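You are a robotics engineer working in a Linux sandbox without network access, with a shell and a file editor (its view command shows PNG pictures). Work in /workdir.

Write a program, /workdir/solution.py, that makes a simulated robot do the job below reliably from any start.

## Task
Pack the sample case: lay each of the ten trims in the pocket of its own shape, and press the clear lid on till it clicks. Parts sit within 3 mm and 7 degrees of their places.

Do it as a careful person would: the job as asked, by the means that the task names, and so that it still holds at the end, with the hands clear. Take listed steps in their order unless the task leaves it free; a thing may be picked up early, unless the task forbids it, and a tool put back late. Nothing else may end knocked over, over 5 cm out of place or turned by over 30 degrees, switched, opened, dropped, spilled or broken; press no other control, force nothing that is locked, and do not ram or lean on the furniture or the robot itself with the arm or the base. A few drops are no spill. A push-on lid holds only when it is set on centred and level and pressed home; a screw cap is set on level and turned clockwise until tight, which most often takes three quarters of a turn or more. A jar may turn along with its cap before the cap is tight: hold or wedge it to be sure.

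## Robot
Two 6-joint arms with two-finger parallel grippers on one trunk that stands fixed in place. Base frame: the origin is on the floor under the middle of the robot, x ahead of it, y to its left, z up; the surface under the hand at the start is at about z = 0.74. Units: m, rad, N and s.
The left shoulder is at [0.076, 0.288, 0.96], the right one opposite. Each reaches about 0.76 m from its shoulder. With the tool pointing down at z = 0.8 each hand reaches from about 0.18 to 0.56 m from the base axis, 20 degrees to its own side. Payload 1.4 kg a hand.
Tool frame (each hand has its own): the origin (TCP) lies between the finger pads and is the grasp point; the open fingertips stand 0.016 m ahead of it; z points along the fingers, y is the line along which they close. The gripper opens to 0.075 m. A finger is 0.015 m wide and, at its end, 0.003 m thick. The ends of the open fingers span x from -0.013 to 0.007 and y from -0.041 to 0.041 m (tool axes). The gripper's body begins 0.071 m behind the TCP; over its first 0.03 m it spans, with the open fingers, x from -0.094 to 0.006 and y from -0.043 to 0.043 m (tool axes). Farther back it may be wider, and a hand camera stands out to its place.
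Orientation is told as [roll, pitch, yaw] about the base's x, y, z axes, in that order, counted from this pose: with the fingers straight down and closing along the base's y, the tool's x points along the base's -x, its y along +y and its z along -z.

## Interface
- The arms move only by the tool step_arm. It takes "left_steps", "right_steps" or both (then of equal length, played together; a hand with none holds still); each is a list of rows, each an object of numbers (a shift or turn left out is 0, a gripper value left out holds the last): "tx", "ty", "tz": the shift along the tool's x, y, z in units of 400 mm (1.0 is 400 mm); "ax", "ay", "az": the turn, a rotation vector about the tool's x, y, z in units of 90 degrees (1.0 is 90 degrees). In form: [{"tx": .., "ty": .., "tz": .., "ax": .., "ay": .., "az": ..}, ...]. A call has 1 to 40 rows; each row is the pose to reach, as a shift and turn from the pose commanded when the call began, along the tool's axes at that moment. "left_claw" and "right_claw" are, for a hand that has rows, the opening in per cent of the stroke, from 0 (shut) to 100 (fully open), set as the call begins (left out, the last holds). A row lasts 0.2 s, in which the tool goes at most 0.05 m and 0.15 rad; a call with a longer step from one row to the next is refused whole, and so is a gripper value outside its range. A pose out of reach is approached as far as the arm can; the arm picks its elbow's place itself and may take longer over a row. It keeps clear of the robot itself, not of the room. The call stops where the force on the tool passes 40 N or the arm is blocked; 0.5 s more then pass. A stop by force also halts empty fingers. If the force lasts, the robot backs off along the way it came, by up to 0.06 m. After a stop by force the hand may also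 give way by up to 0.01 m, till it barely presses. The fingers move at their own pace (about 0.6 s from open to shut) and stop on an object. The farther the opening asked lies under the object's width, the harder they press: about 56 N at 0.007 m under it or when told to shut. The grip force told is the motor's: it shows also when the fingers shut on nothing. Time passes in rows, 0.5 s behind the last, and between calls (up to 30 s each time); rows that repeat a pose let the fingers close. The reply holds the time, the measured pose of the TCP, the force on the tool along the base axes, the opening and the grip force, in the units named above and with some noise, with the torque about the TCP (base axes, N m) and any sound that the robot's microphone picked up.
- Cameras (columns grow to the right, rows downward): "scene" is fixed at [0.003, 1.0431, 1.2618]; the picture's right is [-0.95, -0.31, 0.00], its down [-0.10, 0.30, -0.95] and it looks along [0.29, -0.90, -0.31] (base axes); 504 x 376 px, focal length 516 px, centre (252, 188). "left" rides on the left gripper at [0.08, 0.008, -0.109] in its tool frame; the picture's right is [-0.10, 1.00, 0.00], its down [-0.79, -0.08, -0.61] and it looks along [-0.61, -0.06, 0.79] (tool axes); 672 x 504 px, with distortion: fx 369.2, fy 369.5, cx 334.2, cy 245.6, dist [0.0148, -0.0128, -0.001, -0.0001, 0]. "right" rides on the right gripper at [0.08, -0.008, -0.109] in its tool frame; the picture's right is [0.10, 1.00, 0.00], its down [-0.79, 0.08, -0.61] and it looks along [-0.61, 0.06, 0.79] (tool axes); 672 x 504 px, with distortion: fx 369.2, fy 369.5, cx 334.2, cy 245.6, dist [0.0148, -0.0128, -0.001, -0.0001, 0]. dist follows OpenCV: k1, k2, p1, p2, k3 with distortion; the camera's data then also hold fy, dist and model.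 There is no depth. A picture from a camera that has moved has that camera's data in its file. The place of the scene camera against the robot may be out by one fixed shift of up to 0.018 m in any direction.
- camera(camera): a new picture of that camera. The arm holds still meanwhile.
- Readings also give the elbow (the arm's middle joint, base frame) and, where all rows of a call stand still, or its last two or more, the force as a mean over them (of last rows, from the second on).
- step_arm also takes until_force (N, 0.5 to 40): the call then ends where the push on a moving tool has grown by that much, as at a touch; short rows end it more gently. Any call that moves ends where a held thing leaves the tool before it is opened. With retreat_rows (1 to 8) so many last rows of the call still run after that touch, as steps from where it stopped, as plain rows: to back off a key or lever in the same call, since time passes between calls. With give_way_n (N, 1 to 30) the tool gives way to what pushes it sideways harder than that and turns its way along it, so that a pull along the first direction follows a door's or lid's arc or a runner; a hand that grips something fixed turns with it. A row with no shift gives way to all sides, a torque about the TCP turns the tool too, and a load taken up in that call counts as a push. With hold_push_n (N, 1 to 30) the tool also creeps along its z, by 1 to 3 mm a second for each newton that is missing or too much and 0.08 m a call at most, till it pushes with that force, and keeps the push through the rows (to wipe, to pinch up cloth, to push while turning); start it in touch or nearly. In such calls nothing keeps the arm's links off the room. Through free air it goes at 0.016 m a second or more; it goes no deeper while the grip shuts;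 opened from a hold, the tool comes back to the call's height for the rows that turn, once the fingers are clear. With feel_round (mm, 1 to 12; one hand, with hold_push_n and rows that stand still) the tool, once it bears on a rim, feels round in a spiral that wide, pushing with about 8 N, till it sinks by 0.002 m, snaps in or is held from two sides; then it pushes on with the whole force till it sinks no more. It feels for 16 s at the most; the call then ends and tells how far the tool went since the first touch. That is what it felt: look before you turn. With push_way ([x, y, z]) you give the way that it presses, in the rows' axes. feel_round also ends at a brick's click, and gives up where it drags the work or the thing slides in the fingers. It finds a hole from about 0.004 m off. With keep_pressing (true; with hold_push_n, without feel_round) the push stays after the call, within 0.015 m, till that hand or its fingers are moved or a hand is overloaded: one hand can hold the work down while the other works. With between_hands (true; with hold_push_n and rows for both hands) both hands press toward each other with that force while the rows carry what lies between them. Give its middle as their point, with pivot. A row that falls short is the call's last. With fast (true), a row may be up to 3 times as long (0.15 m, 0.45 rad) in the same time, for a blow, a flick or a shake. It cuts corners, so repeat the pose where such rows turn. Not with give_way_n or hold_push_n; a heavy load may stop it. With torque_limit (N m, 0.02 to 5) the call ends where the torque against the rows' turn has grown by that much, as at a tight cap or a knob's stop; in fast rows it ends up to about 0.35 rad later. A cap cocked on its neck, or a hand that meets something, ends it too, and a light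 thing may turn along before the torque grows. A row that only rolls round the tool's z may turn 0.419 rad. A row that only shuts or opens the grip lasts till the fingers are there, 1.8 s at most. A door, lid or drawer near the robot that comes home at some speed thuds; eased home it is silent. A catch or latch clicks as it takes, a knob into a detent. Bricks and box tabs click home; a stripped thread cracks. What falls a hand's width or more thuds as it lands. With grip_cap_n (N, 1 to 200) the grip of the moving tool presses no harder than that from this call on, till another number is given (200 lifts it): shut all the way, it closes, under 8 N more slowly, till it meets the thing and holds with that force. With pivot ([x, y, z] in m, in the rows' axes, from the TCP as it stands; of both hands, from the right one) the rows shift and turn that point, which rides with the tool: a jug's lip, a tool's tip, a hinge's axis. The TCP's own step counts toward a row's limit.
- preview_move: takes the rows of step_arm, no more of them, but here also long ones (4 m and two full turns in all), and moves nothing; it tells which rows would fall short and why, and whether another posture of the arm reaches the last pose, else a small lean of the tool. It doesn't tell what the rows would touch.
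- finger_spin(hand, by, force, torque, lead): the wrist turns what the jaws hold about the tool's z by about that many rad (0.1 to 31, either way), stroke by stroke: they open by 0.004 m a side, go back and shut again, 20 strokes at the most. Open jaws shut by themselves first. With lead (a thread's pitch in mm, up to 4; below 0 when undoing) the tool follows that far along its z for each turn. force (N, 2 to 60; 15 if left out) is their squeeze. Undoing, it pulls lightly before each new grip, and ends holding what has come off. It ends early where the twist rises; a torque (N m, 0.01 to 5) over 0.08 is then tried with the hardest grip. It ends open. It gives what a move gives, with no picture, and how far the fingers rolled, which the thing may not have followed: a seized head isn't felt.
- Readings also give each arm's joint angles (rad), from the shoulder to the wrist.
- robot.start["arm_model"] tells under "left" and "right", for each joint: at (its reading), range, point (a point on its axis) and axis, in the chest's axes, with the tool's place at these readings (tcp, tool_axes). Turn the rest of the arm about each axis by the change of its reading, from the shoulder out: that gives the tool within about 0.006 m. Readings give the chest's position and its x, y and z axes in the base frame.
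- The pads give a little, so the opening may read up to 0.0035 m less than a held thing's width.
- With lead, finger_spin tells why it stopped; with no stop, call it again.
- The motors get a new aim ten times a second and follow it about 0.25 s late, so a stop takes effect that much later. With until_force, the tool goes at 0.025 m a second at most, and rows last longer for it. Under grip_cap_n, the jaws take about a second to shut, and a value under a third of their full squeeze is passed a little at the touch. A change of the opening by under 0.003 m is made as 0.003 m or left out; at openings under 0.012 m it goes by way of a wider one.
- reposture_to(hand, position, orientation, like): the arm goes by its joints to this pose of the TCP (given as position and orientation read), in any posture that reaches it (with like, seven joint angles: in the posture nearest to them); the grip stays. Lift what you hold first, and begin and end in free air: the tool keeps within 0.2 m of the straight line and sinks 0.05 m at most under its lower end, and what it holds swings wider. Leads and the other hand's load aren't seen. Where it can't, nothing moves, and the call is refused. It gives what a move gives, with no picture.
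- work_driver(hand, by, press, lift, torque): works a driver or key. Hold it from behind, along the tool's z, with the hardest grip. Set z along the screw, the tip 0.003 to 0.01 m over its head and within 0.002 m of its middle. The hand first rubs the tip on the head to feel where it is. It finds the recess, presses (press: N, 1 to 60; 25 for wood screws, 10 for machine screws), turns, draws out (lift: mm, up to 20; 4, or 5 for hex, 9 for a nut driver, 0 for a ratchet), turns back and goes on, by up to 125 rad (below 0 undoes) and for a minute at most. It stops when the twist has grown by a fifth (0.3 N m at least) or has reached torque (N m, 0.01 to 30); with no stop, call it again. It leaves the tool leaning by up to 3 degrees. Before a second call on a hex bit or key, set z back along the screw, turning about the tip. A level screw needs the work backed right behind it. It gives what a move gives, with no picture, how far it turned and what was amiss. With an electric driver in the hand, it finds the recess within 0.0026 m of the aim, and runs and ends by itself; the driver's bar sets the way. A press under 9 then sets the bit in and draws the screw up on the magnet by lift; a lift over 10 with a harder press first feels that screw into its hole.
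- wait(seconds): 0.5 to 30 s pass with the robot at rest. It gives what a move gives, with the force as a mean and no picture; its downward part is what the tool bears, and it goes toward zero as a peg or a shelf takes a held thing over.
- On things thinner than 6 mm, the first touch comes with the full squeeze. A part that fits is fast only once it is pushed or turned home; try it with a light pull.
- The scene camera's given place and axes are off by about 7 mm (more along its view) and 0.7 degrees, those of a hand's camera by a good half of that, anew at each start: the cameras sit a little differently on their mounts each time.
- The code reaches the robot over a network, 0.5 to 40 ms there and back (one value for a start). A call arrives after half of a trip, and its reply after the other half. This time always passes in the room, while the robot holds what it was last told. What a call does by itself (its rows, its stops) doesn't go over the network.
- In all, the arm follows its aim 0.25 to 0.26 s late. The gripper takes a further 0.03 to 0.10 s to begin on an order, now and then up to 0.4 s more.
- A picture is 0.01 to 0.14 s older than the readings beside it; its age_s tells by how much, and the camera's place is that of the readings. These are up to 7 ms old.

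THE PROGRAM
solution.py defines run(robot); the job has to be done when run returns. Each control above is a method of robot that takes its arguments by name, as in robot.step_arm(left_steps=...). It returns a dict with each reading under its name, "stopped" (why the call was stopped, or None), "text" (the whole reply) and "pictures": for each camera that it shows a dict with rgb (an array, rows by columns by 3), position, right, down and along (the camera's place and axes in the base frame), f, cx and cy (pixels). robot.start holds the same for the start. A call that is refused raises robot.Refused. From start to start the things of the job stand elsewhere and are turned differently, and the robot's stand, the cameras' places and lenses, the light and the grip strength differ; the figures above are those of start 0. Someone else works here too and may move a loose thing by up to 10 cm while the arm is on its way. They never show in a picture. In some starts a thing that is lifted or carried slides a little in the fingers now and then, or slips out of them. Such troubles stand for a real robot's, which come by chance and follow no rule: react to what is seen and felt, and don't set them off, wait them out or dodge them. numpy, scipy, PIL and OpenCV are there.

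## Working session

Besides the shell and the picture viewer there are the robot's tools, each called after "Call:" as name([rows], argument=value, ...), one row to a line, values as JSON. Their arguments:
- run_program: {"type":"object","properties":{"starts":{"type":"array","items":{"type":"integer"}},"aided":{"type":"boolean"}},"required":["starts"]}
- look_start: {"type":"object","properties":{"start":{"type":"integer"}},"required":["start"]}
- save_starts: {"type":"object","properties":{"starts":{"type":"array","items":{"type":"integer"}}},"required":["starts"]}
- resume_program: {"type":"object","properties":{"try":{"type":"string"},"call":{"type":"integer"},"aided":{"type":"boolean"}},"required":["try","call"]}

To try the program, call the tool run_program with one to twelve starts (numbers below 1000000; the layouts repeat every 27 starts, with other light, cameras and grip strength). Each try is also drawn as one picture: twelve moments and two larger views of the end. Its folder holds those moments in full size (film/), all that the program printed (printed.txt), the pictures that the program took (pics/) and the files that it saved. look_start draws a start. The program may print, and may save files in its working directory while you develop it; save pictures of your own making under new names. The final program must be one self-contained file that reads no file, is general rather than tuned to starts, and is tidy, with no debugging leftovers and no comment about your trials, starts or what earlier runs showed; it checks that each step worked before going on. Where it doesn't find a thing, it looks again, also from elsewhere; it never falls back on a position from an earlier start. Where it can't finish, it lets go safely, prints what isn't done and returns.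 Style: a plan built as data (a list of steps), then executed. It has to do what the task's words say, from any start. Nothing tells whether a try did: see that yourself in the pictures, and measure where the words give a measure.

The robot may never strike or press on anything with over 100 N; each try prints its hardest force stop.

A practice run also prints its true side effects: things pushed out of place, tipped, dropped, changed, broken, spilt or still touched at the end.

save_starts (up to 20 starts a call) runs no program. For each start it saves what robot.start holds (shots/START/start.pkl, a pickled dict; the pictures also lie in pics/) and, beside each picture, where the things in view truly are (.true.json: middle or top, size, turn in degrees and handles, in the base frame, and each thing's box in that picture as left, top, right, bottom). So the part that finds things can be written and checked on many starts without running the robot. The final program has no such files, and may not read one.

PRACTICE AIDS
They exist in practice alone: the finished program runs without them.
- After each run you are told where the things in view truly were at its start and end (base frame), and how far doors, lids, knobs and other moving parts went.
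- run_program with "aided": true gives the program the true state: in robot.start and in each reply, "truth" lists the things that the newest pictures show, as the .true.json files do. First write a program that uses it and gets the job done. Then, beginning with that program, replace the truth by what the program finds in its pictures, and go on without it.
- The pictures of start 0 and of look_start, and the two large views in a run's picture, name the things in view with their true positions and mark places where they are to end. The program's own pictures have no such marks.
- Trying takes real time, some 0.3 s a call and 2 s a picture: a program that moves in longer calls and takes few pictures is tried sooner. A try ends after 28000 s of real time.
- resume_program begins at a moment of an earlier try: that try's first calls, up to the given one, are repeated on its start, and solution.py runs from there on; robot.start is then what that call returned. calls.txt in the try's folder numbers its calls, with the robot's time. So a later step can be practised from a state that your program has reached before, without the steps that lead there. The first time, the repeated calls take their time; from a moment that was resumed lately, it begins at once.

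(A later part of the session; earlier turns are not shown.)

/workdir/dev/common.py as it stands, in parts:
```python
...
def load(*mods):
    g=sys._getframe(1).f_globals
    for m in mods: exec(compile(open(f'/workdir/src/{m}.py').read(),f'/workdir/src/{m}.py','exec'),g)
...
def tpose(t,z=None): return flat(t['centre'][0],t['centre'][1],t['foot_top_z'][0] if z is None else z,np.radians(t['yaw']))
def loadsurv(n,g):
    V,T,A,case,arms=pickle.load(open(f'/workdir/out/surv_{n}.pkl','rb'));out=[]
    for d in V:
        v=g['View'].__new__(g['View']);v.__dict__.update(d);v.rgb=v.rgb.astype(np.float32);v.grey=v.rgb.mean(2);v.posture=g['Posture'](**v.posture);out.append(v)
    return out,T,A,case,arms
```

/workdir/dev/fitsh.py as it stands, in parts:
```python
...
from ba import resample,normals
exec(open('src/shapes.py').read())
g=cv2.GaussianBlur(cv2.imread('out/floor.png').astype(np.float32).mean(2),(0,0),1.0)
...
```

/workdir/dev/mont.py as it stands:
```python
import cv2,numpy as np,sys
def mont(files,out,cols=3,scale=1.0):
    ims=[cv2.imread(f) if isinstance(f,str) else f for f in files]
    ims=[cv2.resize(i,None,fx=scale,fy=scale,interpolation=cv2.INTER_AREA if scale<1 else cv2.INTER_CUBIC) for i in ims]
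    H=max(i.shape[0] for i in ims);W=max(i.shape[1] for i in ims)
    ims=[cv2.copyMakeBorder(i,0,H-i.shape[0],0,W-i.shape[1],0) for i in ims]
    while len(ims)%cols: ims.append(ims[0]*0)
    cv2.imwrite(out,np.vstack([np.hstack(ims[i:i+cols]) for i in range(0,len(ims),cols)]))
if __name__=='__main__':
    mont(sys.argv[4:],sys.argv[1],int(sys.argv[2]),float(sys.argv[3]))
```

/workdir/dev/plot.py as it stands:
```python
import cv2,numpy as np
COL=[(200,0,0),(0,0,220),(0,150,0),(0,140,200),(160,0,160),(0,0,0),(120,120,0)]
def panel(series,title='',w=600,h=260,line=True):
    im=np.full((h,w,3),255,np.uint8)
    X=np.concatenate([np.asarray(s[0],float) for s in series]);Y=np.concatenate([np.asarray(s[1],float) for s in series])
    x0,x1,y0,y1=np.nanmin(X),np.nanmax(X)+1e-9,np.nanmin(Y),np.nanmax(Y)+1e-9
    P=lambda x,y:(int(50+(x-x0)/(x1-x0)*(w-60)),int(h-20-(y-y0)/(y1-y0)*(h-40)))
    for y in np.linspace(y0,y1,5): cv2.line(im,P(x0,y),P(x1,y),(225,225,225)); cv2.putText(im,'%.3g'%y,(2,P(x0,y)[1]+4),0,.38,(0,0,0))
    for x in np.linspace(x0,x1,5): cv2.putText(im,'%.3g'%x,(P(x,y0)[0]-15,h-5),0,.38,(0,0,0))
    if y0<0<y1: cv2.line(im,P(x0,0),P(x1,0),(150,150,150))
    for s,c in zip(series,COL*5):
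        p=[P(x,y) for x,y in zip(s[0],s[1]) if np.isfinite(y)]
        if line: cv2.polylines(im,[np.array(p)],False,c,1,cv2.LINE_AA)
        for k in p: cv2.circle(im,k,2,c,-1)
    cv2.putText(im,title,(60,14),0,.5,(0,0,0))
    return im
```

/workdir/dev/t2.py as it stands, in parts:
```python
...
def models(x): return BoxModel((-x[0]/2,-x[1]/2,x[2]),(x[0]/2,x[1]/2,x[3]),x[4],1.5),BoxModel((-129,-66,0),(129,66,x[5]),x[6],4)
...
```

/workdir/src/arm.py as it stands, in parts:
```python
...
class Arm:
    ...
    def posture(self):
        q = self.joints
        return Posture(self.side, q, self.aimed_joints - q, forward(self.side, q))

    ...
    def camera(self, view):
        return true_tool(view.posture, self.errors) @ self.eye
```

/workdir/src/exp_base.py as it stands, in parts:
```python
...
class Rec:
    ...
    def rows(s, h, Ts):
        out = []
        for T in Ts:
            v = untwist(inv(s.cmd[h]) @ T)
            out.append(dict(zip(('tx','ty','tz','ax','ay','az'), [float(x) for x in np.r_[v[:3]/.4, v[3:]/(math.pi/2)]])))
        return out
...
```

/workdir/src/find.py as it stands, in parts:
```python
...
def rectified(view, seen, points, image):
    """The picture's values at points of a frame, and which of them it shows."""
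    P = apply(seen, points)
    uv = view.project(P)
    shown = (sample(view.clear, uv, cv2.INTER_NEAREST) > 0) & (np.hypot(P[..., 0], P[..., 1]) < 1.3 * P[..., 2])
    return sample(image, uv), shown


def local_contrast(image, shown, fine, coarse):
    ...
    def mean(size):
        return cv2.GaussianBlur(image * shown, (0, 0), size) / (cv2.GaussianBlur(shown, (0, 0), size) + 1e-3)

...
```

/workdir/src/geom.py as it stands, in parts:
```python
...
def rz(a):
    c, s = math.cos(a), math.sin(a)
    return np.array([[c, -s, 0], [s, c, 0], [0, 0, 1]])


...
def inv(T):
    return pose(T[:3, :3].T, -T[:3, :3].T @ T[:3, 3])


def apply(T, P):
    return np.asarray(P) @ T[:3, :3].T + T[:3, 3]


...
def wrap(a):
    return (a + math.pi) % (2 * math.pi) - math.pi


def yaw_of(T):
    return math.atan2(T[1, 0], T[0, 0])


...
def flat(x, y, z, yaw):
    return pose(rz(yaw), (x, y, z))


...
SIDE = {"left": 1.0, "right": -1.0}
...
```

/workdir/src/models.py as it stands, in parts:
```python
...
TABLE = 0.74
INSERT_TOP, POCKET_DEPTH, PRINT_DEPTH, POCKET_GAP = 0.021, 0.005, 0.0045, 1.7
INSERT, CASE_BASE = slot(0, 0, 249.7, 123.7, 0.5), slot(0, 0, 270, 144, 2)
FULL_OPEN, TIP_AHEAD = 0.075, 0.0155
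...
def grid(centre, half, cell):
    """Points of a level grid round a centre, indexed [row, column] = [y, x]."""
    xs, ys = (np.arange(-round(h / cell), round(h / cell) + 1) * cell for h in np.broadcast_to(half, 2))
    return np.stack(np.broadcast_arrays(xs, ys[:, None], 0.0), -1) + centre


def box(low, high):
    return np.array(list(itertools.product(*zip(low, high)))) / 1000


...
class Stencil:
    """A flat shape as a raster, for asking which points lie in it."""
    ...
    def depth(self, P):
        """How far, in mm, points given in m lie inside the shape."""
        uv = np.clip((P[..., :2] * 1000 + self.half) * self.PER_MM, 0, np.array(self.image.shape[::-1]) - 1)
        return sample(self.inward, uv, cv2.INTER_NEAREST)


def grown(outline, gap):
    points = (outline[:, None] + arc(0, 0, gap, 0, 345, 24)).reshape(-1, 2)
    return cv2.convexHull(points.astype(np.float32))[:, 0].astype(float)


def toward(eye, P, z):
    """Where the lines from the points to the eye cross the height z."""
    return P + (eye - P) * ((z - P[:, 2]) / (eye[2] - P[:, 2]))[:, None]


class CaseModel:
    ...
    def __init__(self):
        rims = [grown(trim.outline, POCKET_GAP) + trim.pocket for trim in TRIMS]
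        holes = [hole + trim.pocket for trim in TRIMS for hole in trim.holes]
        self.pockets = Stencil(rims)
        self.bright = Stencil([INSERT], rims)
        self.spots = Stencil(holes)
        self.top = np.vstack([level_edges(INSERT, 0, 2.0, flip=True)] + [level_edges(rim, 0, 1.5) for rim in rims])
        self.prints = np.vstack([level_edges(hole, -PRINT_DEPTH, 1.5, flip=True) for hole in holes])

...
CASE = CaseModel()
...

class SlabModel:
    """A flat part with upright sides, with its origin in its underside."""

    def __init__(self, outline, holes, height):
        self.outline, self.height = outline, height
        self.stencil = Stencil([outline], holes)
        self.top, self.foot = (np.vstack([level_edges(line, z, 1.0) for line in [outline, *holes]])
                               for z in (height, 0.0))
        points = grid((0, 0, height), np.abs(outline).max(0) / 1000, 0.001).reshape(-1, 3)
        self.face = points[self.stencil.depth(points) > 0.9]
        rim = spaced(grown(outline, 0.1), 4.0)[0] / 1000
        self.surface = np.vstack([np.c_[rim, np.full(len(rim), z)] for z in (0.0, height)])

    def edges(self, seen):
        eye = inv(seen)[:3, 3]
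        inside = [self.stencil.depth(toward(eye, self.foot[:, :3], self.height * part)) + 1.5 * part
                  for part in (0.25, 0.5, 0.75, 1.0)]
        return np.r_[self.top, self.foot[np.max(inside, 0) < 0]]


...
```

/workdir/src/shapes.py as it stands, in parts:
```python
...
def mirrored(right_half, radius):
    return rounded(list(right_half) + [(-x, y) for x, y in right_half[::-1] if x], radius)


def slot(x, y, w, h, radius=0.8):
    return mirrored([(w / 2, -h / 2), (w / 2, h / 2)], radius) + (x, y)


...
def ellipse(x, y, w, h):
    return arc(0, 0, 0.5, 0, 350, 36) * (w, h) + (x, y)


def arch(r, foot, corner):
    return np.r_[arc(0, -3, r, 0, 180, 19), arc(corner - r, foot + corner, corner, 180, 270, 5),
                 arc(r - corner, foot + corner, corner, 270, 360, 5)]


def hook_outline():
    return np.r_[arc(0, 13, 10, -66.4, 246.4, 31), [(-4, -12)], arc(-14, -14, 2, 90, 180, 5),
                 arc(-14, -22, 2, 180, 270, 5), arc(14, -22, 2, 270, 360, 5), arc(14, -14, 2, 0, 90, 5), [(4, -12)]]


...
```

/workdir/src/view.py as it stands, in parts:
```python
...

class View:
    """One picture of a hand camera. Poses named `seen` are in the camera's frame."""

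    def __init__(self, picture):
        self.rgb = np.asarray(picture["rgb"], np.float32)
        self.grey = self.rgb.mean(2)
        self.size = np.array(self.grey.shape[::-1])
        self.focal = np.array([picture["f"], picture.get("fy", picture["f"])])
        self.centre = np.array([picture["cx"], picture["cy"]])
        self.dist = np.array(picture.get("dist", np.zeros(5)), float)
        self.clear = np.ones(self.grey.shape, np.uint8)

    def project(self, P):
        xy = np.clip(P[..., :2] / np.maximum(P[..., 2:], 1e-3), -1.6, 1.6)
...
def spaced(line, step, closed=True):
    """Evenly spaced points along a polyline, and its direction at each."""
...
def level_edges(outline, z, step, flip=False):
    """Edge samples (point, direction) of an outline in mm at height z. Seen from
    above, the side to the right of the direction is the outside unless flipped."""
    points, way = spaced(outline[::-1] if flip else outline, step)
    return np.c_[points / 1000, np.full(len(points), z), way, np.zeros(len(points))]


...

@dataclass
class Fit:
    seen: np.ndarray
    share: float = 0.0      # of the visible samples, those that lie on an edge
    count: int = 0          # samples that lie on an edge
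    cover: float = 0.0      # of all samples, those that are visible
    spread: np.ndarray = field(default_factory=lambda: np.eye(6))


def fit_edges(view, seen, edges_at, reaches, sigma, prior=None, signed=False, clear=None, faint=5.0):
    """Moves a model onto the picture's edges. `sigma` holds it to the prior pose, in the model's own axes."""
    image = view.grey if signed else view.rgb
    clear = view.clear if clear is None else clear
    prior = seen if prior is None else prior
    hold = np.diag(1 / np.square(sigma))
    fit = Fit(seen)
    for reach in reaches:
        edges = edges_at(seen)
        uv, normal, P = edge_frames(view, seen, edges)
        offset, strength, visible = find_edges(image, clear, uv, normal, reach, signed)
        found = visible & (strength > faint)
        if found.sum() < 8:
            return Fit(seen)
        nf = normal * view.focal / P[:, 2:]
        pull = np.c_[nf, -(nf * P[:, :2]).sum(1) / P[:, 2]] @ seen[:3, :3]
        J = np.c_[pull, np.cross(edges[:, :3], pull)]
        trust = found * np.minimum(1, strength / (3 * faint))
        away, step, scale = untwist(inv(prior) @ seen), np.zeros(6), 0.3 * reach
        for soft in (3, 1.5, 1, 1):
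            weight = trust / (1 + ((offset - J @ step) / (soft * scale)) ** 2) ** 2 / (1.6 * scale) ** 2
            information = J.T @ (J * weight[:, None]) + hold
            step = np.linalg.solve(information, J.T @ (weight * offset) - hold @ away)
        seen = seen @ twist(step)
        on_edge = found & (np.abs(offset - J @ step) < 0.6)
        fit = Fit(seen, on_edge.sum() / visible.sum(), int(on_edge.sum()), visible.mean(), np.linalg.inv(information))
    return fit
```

View /workdir/out/m.png

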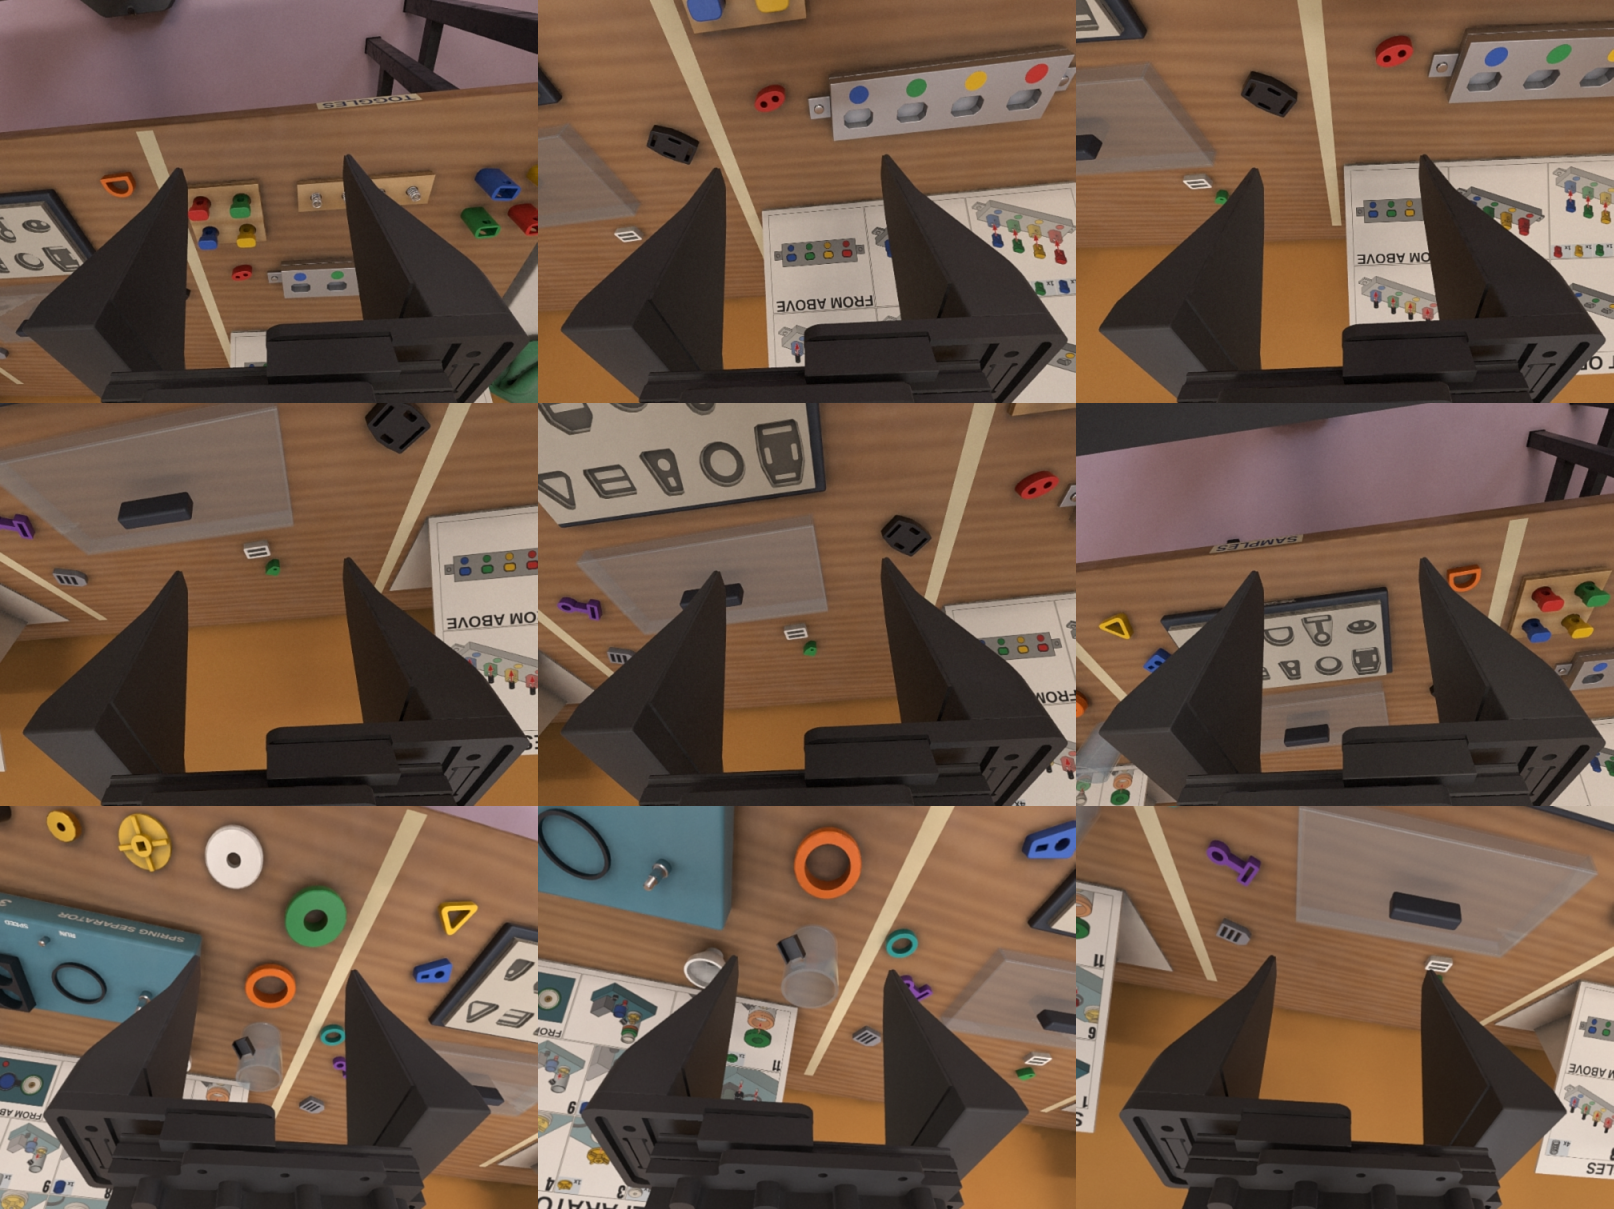

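```bash
cd /workdir && cat > /tmp/v2.py <<'EOF'
import sys;sys.path.append('/workdir/dev')
from common import *
load('shapes','view','models','find','arm','calib')
M=np.array([[1/3,1,0],[1/3,-1,-1],[1/3,0,1]])
for n in (0,6,4,22,16,11,7,24):
    V,T,A,case,arms=loadsurv('010_start%d'%n,globals())
    for h in SIDE:
        W=[];I=[];H=[]
        for v in V:
            if v.posture.side!=h: continue
            F=np.log(v.rgb+4)@M
            P=grid((.45,0,.74),(.25,.35),.004)
            f,sh=rectified(v,inv(v.camera),P,F.astype(np.float32))
            w=sh&(f[...,1]>.15)&(f[...,1]-f[...,2]>.4)&(f[...,1]-f[...,2]<1.3)
            if w.sum()>300: W.append(np.median(f[w],0))
            P=grid((0,0,0),(.12,.06),.002);f,sh=rectified(v,inv(v.camera)@case,P,F.astype(np.float32));w=sh&(CASE.bright.depth(P)>2)
            if w.sum()>300: I.append(np.median(f[w],0))
            P=apply(A@tpose(T['sample case lid']),grid((0,0,.048),(.028,.004),.002));f,sh=rectified(v,inv(v.camera),P,F.astype(np.float32))
            if sh.all(): H.append(np.median(f[sh],0))
        print(n,h[0],'wood',np.round(np.median(W,0),2),np.round(np.std(W,0),2),'insert',np.round(np.median(I,0)-np.median(W,0),2),np.round(np.std(I,0),2),'handle',np.round(np.median(H,0)-np.median(W,0),2))
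EOF
python /tmp/v2.py
```

```text
0 l wood [ 4.72  0.32 -0.33] [0.05 0.01 0.02] insert [ 0.5  -0.23  0.24] [0.05 0.   0.  ] handle [-0.44 -0.3   0.41]
0 r wood [ 4.79  0.32 -0.36] [0.03 0.01 0.02] insert [ 0.43 -0.23  0.25] [0.06 0.01 0.01] handle [-0.49 -0.29  0.43]
6 l wood [ 4.77  0.32 -0.35] [0.05 0.01 0.01] insert [ 0.4  -0.23  0.24] [0.06 0.   0.01] handle [-0.51 -0.3   0.41]
6 r wood [ 4.66  0.37 -0.4 ] [0.04 0.01 0.01] insert [ 0.4  -0.23  0.26] [0.05 0.   0.  ] handle [-0.48 -0.3   0.43]
4 l wood [ 4.59  0.33 -0.34] [0.05 0.01 0.01] insert [ 0.5  -0.23  0.24] [0.05 0.01 0.01] handle [-0.57 -0.28  0.42]
4 r wood [ 4.78  0.29 -0.32] [0.04 0.01 0.01] insert [ 0.47 -0.22  0.23] [0.05 0.   0.  ] handle [-0.61 -0.27  0.42]
22 l wood [ 4.55  0.29 -0.32] [0.06 0.02 0.03] insert [ 0.43 -0.25  0.25] [0.05 0.01 0.01] handle [-0.45 -0.33  0.46]
22 r wood [ 4.86  0.32 -0.33] [0.05 0.01 0.02] insert [ 0.45 -0.24  0.24] [0.07 0.01 0.01] handle [-0.54 -0.29  0.41]
16 l wood [ 4.69  0.28 -0.29] [0.03 0.01 0.01] insert [ 0.5  -0.23  0.24] [0.06 0.01 0.01] handle [-0.51 -0.29  0.4 ]
16 r wood [ 4.86  0.27 -0.31] [0.06 0.01 0.02] insert [ 0.56 -0.23  0.24] [0.08 0.01 0.01] handle [-0.39 -0.27  0.41]
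11 l wood [ 4.57  0.33 -0.35] [0.05 0.   0.01] insert [ 0.51 -0.24  0.24] [0.04 0.   0.01] handle [-0.51 -0.28  0.42]
11 r wood [ 4.7   0.32 -0.32] [0.05 0.   0.01] insert [ 0.52 -0.23  0.23] [0.06 0.   0.01] handle [-0.48 -0.27  0.41]
7 l wood [ 4.69  0.33 -0.36] [0.06 0.   0.01] insert [ 0.46 -0.23  0.24] [0.1  0.01 0.01] handle [-0.48 -0.28  0.4 ]
7 r wood [ 4.72  0.31 -0.38] [0.05 0.   0.01] insert [ 0.44 -0.23  0.24] [0.07 0.   0.  ] handle [-0.42 -0.19  0.33]
24 l wood [ 4.57  0.38 -0.36] [0.05 0.01 0.01] insert [ 0.43 -0.23  0.23] [0.07 0.01 0.01] handle [-0.5  -0.26  0.4 ]
24 r wood [ 4.59  0.36 -0.34] [0.07 0.01 0.01] insert [ 0.48 -0.23  0.24] [0.09 0.01 0.01] handle [-0.46 -0.23  0.38]
```

```bash
cd /workdir && python - <<'EOF'
p='src/shapes.py';s=open(p).read()
s=s[:s.index("@dataclass\nclass Trim")]+'''@dataclass
class Shape:
    name: str
    pocket: tuple       # its place on the insert
    height: float
    tint: tuple         # against the insert's: log brightness, red over green, blue over green
    outline: np.ndarray
    holes: list
    grips: tuple        # direction of the closing line in degrees, and a point on it
    turns: tuple = (0,)     # the turns in degrees that leave it the same


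TRIM_SHAPES = [
    Shape("strap buckle", (-100, 31), 12, (-1.1, 0.0, 0.07), mirrored([(15, -24), (17, -8), (17, 6), (12, 24)], 2),
          [slot(0, -18.5, 23, 4), slot(0, 18.5, 18, 4), slot(11.25, -0.5, 4.5, 13, 1.5), slot(-11.25, -0.5, 4.5, 13, 1.5)],
          ((0, (0, -1)), (90, (0, 0)))),
    Shape("round ring", (-50, 31), 10, (-0.47, -0.86, 0.04), ellipse(0, 0, 34, 34), [ellipse(0, 0, 22, 22)],
          tuple((turn, (0, 0)) for turn in range(0, 180, 15)), tuple(range(0, 360, 15))),
    Shape("wedge cord lock", (0, 31), 13, (-0.52, -0.43, 0.67), mirrored([(13.5, -18), (7, 18)], 3),
          [ellipse(0, -6, 10, 10), slot(0, 9, 5, 8)], ((90, (0, 0)), (0, (0, -3)))),
    Shape("strap slider", (50, 31), 10, (0.19, -0.04, 0.06), slot(0, 0, 33, 24, 3),
          [slot(0, 5, 25, 6), slot(0, -5, 25, 6)], ((90, (0, 0)), (0, (0, 0))), (0, 180)),
    Shape("triangle ring", (100, 31), 10, (-0.26, 0.14, -0.98), mirrored([(20, -14), (0, 22)], 4.5),
          [mirrored([(11.55, -9), (0, 11.8)], 1.5)], ((90, (0, 1.6)), (29, (-3.1, -3.6)), (151, (3.1, -3.6)))),
    Shape("oval cord lock", (-100, -31), 13, (-0.67, 1.06, -0.03), ellipse(0, 0, 32, 19),
          [ellipse(6.5, 0, 6.5, 6.5), ellipse(-6.5, 0, 6.5, 6.5)], ((90, (0, 0)), (0, (0, 0))), (0, 180)),
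    Shape("strap hook", (-50, -31), 10, (-0.36, 0.39, 0.73), hook_outline(), [slot(0, -18, 25, 5), ellipse(0, 13, 11, 11)],
          ((90, (0, -0.5)), (0, (0, -1)))),
    Shape("half-round ring", (0, -31), 10, (-0.47, 0.56, -0.76), arch(17, -14, 2), [arch(12, -9, 1.5)],
          ((90, (0, 0)), (0, (0, -6)))),
    Shape("ladder lock", (50, -31), 10, (-0.15, -0.04, 0.12), mirrored([(16.5, -19), (16.5, 12), (8, 21)], 2),
          [slot(0, y, 25, 5) for y in (-12.5, -3.5, 5.5)], ((0, (0, 0)), (90, (0, 1)))),
    Shape("bell cord end", (100, -31), 14, (-0.61, -0.84, -0.46), mirrored([(10, -12), (9, 2), (4.5, 12)], 2),
          [ellipse(0, 5, 5, 5)], ((0, (0, -4)), (90, (0, 0)))),
]
HANDLE_SHAPE = Shape("lid", (0, 0), 48, (-0.97, -0.05, 0.17), slot(0, 0, 70, 16, 3), [],
                     ((90, (0, 0)), (0, (0, 0))), (0, 180))
'''
open(p,'w').write(s)

p='src/models.py';s=open(p).read()
s=s.replace("""        rims = [grown(trim.outline, POCKET_GAP) + trim.pocket for trim in TRIMS]
        holes = [hole + trim.pocket for trim in TRIMS for hole in trim.holes]
""","""        rims = [grown(shape.outline, POCKET_GAP) + shape.pocket for shape in TRIM_SHAPES]
        holes = [hole + shape.pocket for shape in TRIM_SHAPES for hole in shape.holes]
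        self.blocks = [(CASE_BASE, -INSERT_TOP, -0.010), (INSERT, -0.010, 0.0)]
""")
s=s[:s.index("class SlabModel")]+'''@dataclass
class Grip:
    middle: np.ndarray      # of the closing line, level with the fingertips, in the part's frame
    turn: float
    width: float
    opening: float


class Part:
    """A trim or the lid, with its origin in its underside. Blocks are (outline, foot, top), the gripped one last."""

    def __init__(self, shape, blocks, depth, tips):
        self.shape, self.name, self.blocks = shape, shape.name, blocks
        self.height = shape.height / 1000
        self.stencil = Stencil([shape.outline], shape.holes)
        points = grid((0, 0, self.height), np.abs(shape.outline).max(0) / 1000, 0.001).reshape(-1, 3)
        self.face = points[self.stencil.depth(points) > 0.9]
        rim = spaced(grown(blocks[0][0], 0.05), 4.0)[0] / 1000
        self.rim = np.c_[rim, np.zeros(len(rim))]
        self.radius = np.linalg.norm(rim, axis=1).max()
        self.seats = [flat(*np.divide(shape.pocket, 1000), -depth, math.radians(turn)) for turn in shape.turns]
        self.grips = [self.grip(math.radians(turn), point, tips) for turn, point in shape.grips]

    def grip(self, turn, point, tips):
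        line = (spaced(self.shape.outline, 0.5)[0] - point) @ rz(turn)[:2, :2]
        reach = line[np.abs(line[:, 1]) < 5, 0] / 1000
        middle = np.r_[np.divide(point, 1000), tips] + rz(turn)[:, 0] * (reach.max() + reach.min()) / 2
        return Grip(middle, turn, np.ptp(reach), min(FULL_OPEN, np.ptp(reach) + 0.016))


def block_corners(block):
    outline, foot, top = block
    return np.vstack([np.c_[outline / 1000, np.full(len(outline), z)] for z in (foot, top)])


class Trim(Part):
    def __init__(self, shape):
        super().__init__(shape, [(grown(shape.outline, 0.05), 0.0, shape.height / 1000)], POCKET_DEPTH, 0.0035)
        self.top, self.foot = (np.vstack([level_edges(line, z, 1.0) for line in [shape.outline, *shape.holes]])
                               for z in (self.height, 0.0))

    def edges(self, seen):
        eye = inv(seen)[:3, 3]
        inside = [self.stencil.depth(toward(eye, self.foot[:, :3], self.height * part)) + 1.5 * part
                  for part in (0.25, 0.5, 0.75, 1.0)]
        return np.r_[self.top, self.foot[np.max(inside, 0) < 0]]


class Lid(Part):
    """The clear lid, known by the outlines of its top plate and of its dark, rounded handle."""
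    PLATE, TOP, ROUNDING = slot(0, 0, 258, 132, 0.5), 0.024, 0.003

    def __init__(self, shape):
        super().__init__(shape, [(self.PLATE, 0.0, self.TOP), (shape.outline, self.TOP, shape.height / 1000)],
                         0.011, 0.030)
        self.plate = level_edges(self.PLATE, self.TOP - 0.0005, 3.0)
        self.core = box((-32, -5, 27), (32, 5, 45))

    def edges(self, seen):
        eye = inv(seen)[:3, 3]
        rays = self.core - eye
        order = cv2.convexHull((rays[:, :2] / -rays[:, 2:]).astype(np.float32), returnPoints=False)[:, 0]
        parts = [self.plate]
        for a, b in zip(self.core[order], np.roll(self.core[order], -1, 0)):
            points, along = spaced([a, b], 0.0015, closed=False)
            out = np.cross(a - eye, b - a)
            parts.append(np.c_[points + self.ROUNDING * out / np.linalg.norm(out), along])
        return np.vstack(parts)


TRIMS = [Trim(shape) for shape in TRIM_SHAPES]
LID = Lid(HANDLE_SHAPE)
'''
open(p,'w').write(s)

p='src/view.py';s=open(p).read()
s=s.replace('''        self.clear = np.ones(self.grey.shape, np.uint8)
''','''        self.clear = np.ones(self.grey.shape, np.uint8)
        self.tint = np.log(cv2.GaussianBlur(self.rgb, (0, 0), 0.7) + 4) @ TINT_AXES
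''')
s=s.replace('''

class View:''','''
TINT_AXES = np.array([[1 / 3, 1, 0], [1 / 3, -1, -1], [1 / 3, 0, 1]], np.float32)


class View:''',1)
open(p,'w').write(s)

p='src/find.py';s=open(p).read()
s+='''

def median_tint(views, frame, points):
    shown = [values[seen] for values, seen in (rectified(v, inv(v.camera) @ frame, points, v.tint) for v in views)]
    return np.median(np.vstack(shown), 0)


def likeness(tint, part):
    """From 0 to 1: how well colours agree with a part's, lit or shaded."""
    colour = np.array(part.shape.tint, np.float32)
    away = tint - colour
    hue = colour[1:] - (-0.04, 0.08)
    strength = float(np.linalg.norm(hue))
    hue /= strength
    along, across = away[..., 1:] @ hue, away[..., 1:] @ (-hue[1], hue[0])
    light = np.maximum(away[..., 0] - 0.25, 0) + np.maximum(-away[..., 0] - 0.35 - 0.6 * strength, 0)
    return np.exp(-0.5 * ((along / (0.08 + 0.3 * strength)) ** 2 + (across / (0.07 + 0.12 * strength)) ** 2
                          + (light / 0.2) ** 2)).astype(np.float32)


def colour_spots(view, part, count):
    """Points level with the part's top where a patch of its colour and size shows."""
    points = grid((0.48, 0, TABLE + part.height), (0.39, 0.57), 0.003)
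    tint, shown = rectified(view, inv(view.camera), points, view.tint)
    size = np.abs(part.shape.outline).max(0).mean() / 3
    score = local_contrast(likeness(tint - view.white, part), shown, 0.6 * size, 1.5 * size)
    peaks = np.argwhere((score == cv2.dilate(score, np.ones((9, 9)))) & (score > 0.04))
    return [points[tuple(peak)] for peak in sorted(peaks, key=lambda peak: -score[tuple(peak)])[:count]]


def match_outline(view, part, centre, count):
    """The likeliest places of a part whose top is near a point, by its silhouette."""
    half = round(np.linalg.norm(part.shape.outline, axis=1).max()) + 12
    points = grid(centre, (half + 16) / 1000, 0.001)
    tint, shown = rectified(view, inv(view.camera), points, view.tint)
    image = (likeness(tint - view.white, part) - 0.35) * shown
    _, foot, top = part.blocks[-1]
    sight = view.camera[:3, 3] - centre
    wall = np.clip(np.round(1000 * (top - foot) * sight[:2] / (sight[2] + top - foot)), -40, 40).astype(int)
    sweep = cv2.line(np.zeros((81, 81), np.uint8), (40, 40), (40 - wall).tolist(), 1)
    tile, matches = grid((0, 0, 0), half / 1000, 0.001), []
    for yaw in np.radians(np.arange(0, 360 / len(part.shape.turns), 7.5)):
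        face = (part.stencil.depth(tile @ rz(yaw)) > 0).astype(np.uint8)
        body = cv2.dilate(face, sweep)
        pattern = np.where(body, 0.5 + 0.5 * face, -1.0 * cv2.dilate(body, np.ones((7, 7))))
        _, score, _, (u, v) = cv2.minMaxLoc(cv2.matchTemplate(image.astype(np.float32), pattern.astype(np.float32),
                                                              cv2.TM_CCORR))
        matches.append((score, flat(*points[v + half, u + half] - (0, 0, top), yaw)))
    peaks = [match for i, match in enumerate(matches)
             if match[0] >= max(matches[i - 1][0], matches[(i + 1) % len(matches)][0])]
    return [place for _, place in sorted(peaks, key=lambda match: -match[0])[:count]]


def fit_part(view, part, place, sigma, edges_at=None):
    """Fits a part from a rough place. The fit's share also counts the colour of its top."""
    seen = inv(view.camera) @ place
    span = float(np.clip(0.004 * view.focal[0] / max(seen[2, 3], 0.05), 3, 10))
    fit = fit_edges(view, seen, edges_at or part.edges, (span, 0.7 * span, 0.5 * span, 2, 1.5, 1.5), sigma, faint=3.0)
    tint, shown = rectified(view, fit.seen, part.face, view.tint)
    fit.colour = float(np.mean(likeness(tint[shown] - view.white, part))) if shown.any() else 0.0
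    return fit
'''
open(p,'w').write(s)

p='dev/common.py';s=open(p).read()
s=s.replace("""v.posture=g['Posture'](**v.posture);out.append(v)
""","""v.posture=g['Posture'](**v.posture);out.append(v)
        v.tint=np.log(cv2.GaussianBlur(v.rgb,(0,0),.7)+4)@g['TINT_AXES']
    P=g['grid']((0,0,0),(.12,.06),.002).reshape(-1,3);P=P[g['CASE'].bright.depth(P)>2]
    for h in SIDE:
        vs=[v for v in out if v.posture.side==h];w=g['median_tint'](vs,case,P)
        for v in vs:v.white=w
""")
open(p,'w').write(s)
EOF
cat > dev/t4.py <<'EOF'
from common import *
load('shapes','view','models','find','arm','calib')
R=[]
for n in [int(a) for a in sys.argv[1:]]:
    V,T,A,case,arms=loadsurv('010_start%d'%n,globals());T['lid']=T['sample case lid'];t0=time.time()
    for part in TRIMS+[LID]:
        P=A@tpose(T[part.name]);rows=[]
        for i,v in enumerate(V):
            if i%13>7: continue
            for c in colour_spots(v,part,2):
                fs=[fit_part(v,part,p,(.004,.004,.002,.01,.01,.15)) for p in match_outline(v,part,c,2)]
                f=max(fs,key=lambda f:f.count);W=v.camera@f.seen
                d=np.linalg.norm((W-P)[:2,3]);dy=min(abs(wrap(yaw_of(W)-yaw_of(P)-np.radians(t))) for t in part.shape.turns)
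                rows.append((d,np.degrees(dy),f.share,f.cover,f.colour,np.linalg.norm(f.seen[:3,3]),i,W[0,3],W[1,3],f.count))
        R.append((n,part.name,np.array(rows)))
    print(n,time.time()-t0)
pickle.dump(R,open('out/t4_%s.pkl'%sys.argv[1],'wb'))
EOF
(OMP_NUM_THREADS=1 python dev/t4.py 0 6 4 22 & OMP_NUM_THREADS=1 python dev/t4.py 16 11 7 24; wait) && cat > dev/t5.py <<'EOF'
from common import *
R=pickle.load(open('out/t4_0.pkl','rb'))+pickle.load(open('out/t4_16.pkl','rb'))
import collections
by=collections.defaultdict(list)
for n,name,r in R:
    q=r[:,2]*np.minimum(1,r[:,3]/(.6 if name=='lid' else .9))*np.minimum(1,r[:,4]/.6)
    good=r[:,0]<.008
    b=np.argmax(np.where(good,q,-1));w=np.argmax(np.where(good,-1,q))
    by[name].append('%d:%.2f(%d,%.0f°,c%.1f)/%.2f'%(n,q[b] if good.any() else -1,(good&(q>.6)).sum(),r[b,1],r[b,4],q[w] if (~good).any() else 0))
for k,v in by.items(): print(k[:10].ljust(10),' '.join(v))
EOF
python dev/t5.py
```

```text
16 17.75607967376709
11 13.532127857208252
7 13.61457896232605
24 12.98232102394104
0 17.90091609954834
6 18.806031227111816
4 18.3538556098938
22 15.801700115203857
strap buck 0:0.95(7,1°,c0.8)/0.31 6:0.98(9,0°,c0.9)/0.72 4:0.97(6,0°,c0.8)/0.32 22:0.83(6,0°,c0.7)/0.24 16:0.81(7,0°,c0.8)/0.31 11:0.97(5,0°,c0.8)/0.34 7:0.96(6,0°,c0.8)/0.22 24:0.85(3,0°,c0.9)/0.32
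round ring 0:0.99(5,3°,c0.9)/0.10 6:0.94(3,3°,c0.8)/0.14 4:1.00(4,5°,c0.9)/0.16 22:0.91(9,5°,c0.8)/0.08 16:0.82(1,5°,c0.7)/0.12 11:0.90(5,6°,c0.9)/0.11 7:0.91(5,7°,c0.8)/0.09 24:0.92(3,4°,c0.8)/0.20
wedge cord 0:0.94(2,1°,c1.0)/0.35 6:1.00(4,0°,c0.9)/0.45 4:0.99(14,0°,c0.9)/0.49 22:0.92(7,1°,c0.9)/0.43 16:0.92(4,0°,c0.9)/0.40 11:0.99(4,0°,c0.9)/0.37 7:0.92(5,0°,c0.9)/0.43 24:1.00(7,1°,c0.9)/0.47
strap slid 0:0.98(3,0°,c1.0)/0.53 6:0.98(4,0°,c0.9)/0.64 4:0.95(4,0°,c0.9)/0.48 22:0.84(3,1°,c0.8)/0.62 16:0.85(3,1°,c0.8)/0.52 11:0.91(7,0°,c0.8)/0.37 7:0.90(5,1°,c0.9)/0.74 24:0.88(3,1°,c0.9)/0.41
triangle r 0:0.89(2,0°,c1.0)/0.58 6:0.82(3,0°,c0.9)/0.56 4:0.97(5,0°,c1.0)/0.48 22:0.97(7,120°,c0.9)/0.43 16:0.79(1,0°,c0.9)/0.46 11:0.95(5,0°,c0.9)/0.35 7:0.92(4,0°,c0.9)/0.35 24:0.98(4,0°,c0.9)/0.42
oval cord  0:1.00(8,2°,c0.9)/0.50 6:0.98(8,2°,c0.9)/0.47 4:0.98(4,1°,c0.9)/0.51 22:0.96(5,0°,c1.0)/0.60 16:0.92(11,0°,c0.9)/0.44 11:1.00(6,1°,c1.0)/0.46 7:0.93(5,0°,c0.9)/0.47 24:0.94(4,1°,c1.0)/0.38
strap hook 0:0.96(4,0°,c1.0)/0.34 6:0.96(5,0°,c0.9)/0.00 4:0.99(2,0°,c1.0)/0.10 22:0.88(3,1°,c0.8)/0.00 16:0.97(3,0°,c0.9)/0.02 11:0.99(5,0°,c0.9)/0.26 7:1.00(8,0°,c0.9)/0.13 24:0.98(7,1°,c0.9)/0.11
half-round 0:0.92(6,1°,c0.9)/0.45 6:-1.00(0,149°,c0.4)/0.46 4:1.00(8,0°,c1.0)/0.42 22:0.93(4,1°,c0.9)/0.39 16:0.96(10,1°,c0.6)/0.45 11:1.00(5,0°,c0.9)/0.36 7:0.96(8,0°,c0.9)/0.33 24:0.90(5,1°,c0.9)/0.37
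ladder loc 0:0.94(7,1°,c0.9)/0.57 6:0.98(7,0°,c0.9)/0.52 4:1.00(10,1°,c0.9)/0.73 22:0.89(9,0°,c0.7)/0.33 16:0.99(9,1°,c0.7)/0.39 11:0.98(5,1°,c0.8)/0.49 7:1.00(4,0°,c1.0)/0.39 24:1.00(9,0°,c1.0)/0.39
bell cord  0:0.80(5,1°,c0.7)/0.53 6:0.96(8,0°,c0.9)/0.58 4:0.98(13,1°,c0.9)/0.65 22:0.95(3,1°,c0.7)/0.44 16:0.76(2,1°,c0.8)/0.61 11:0.86(3,2°,c0.7)/0.48 7:0.97(4,0°,c0.9)/0.52 24:0.81(4,1°,c0.9)/0.59
lid        0:0.96(9,0°,c0.9)/0.30 6:1.00(13,0°,c0.8)/0.40 4:0.93(11,0°,c0.8)/0.22 22:1.00(13,1°,c0.7)/0.29 16:1.00(13,0°,c0.8)/0.31 11:0.94(5,0°,c0.8)/0.31 7:0.95(4,0°,c0.7)/0.28 24:0.91(4,1°,c0.7)/0.26
```

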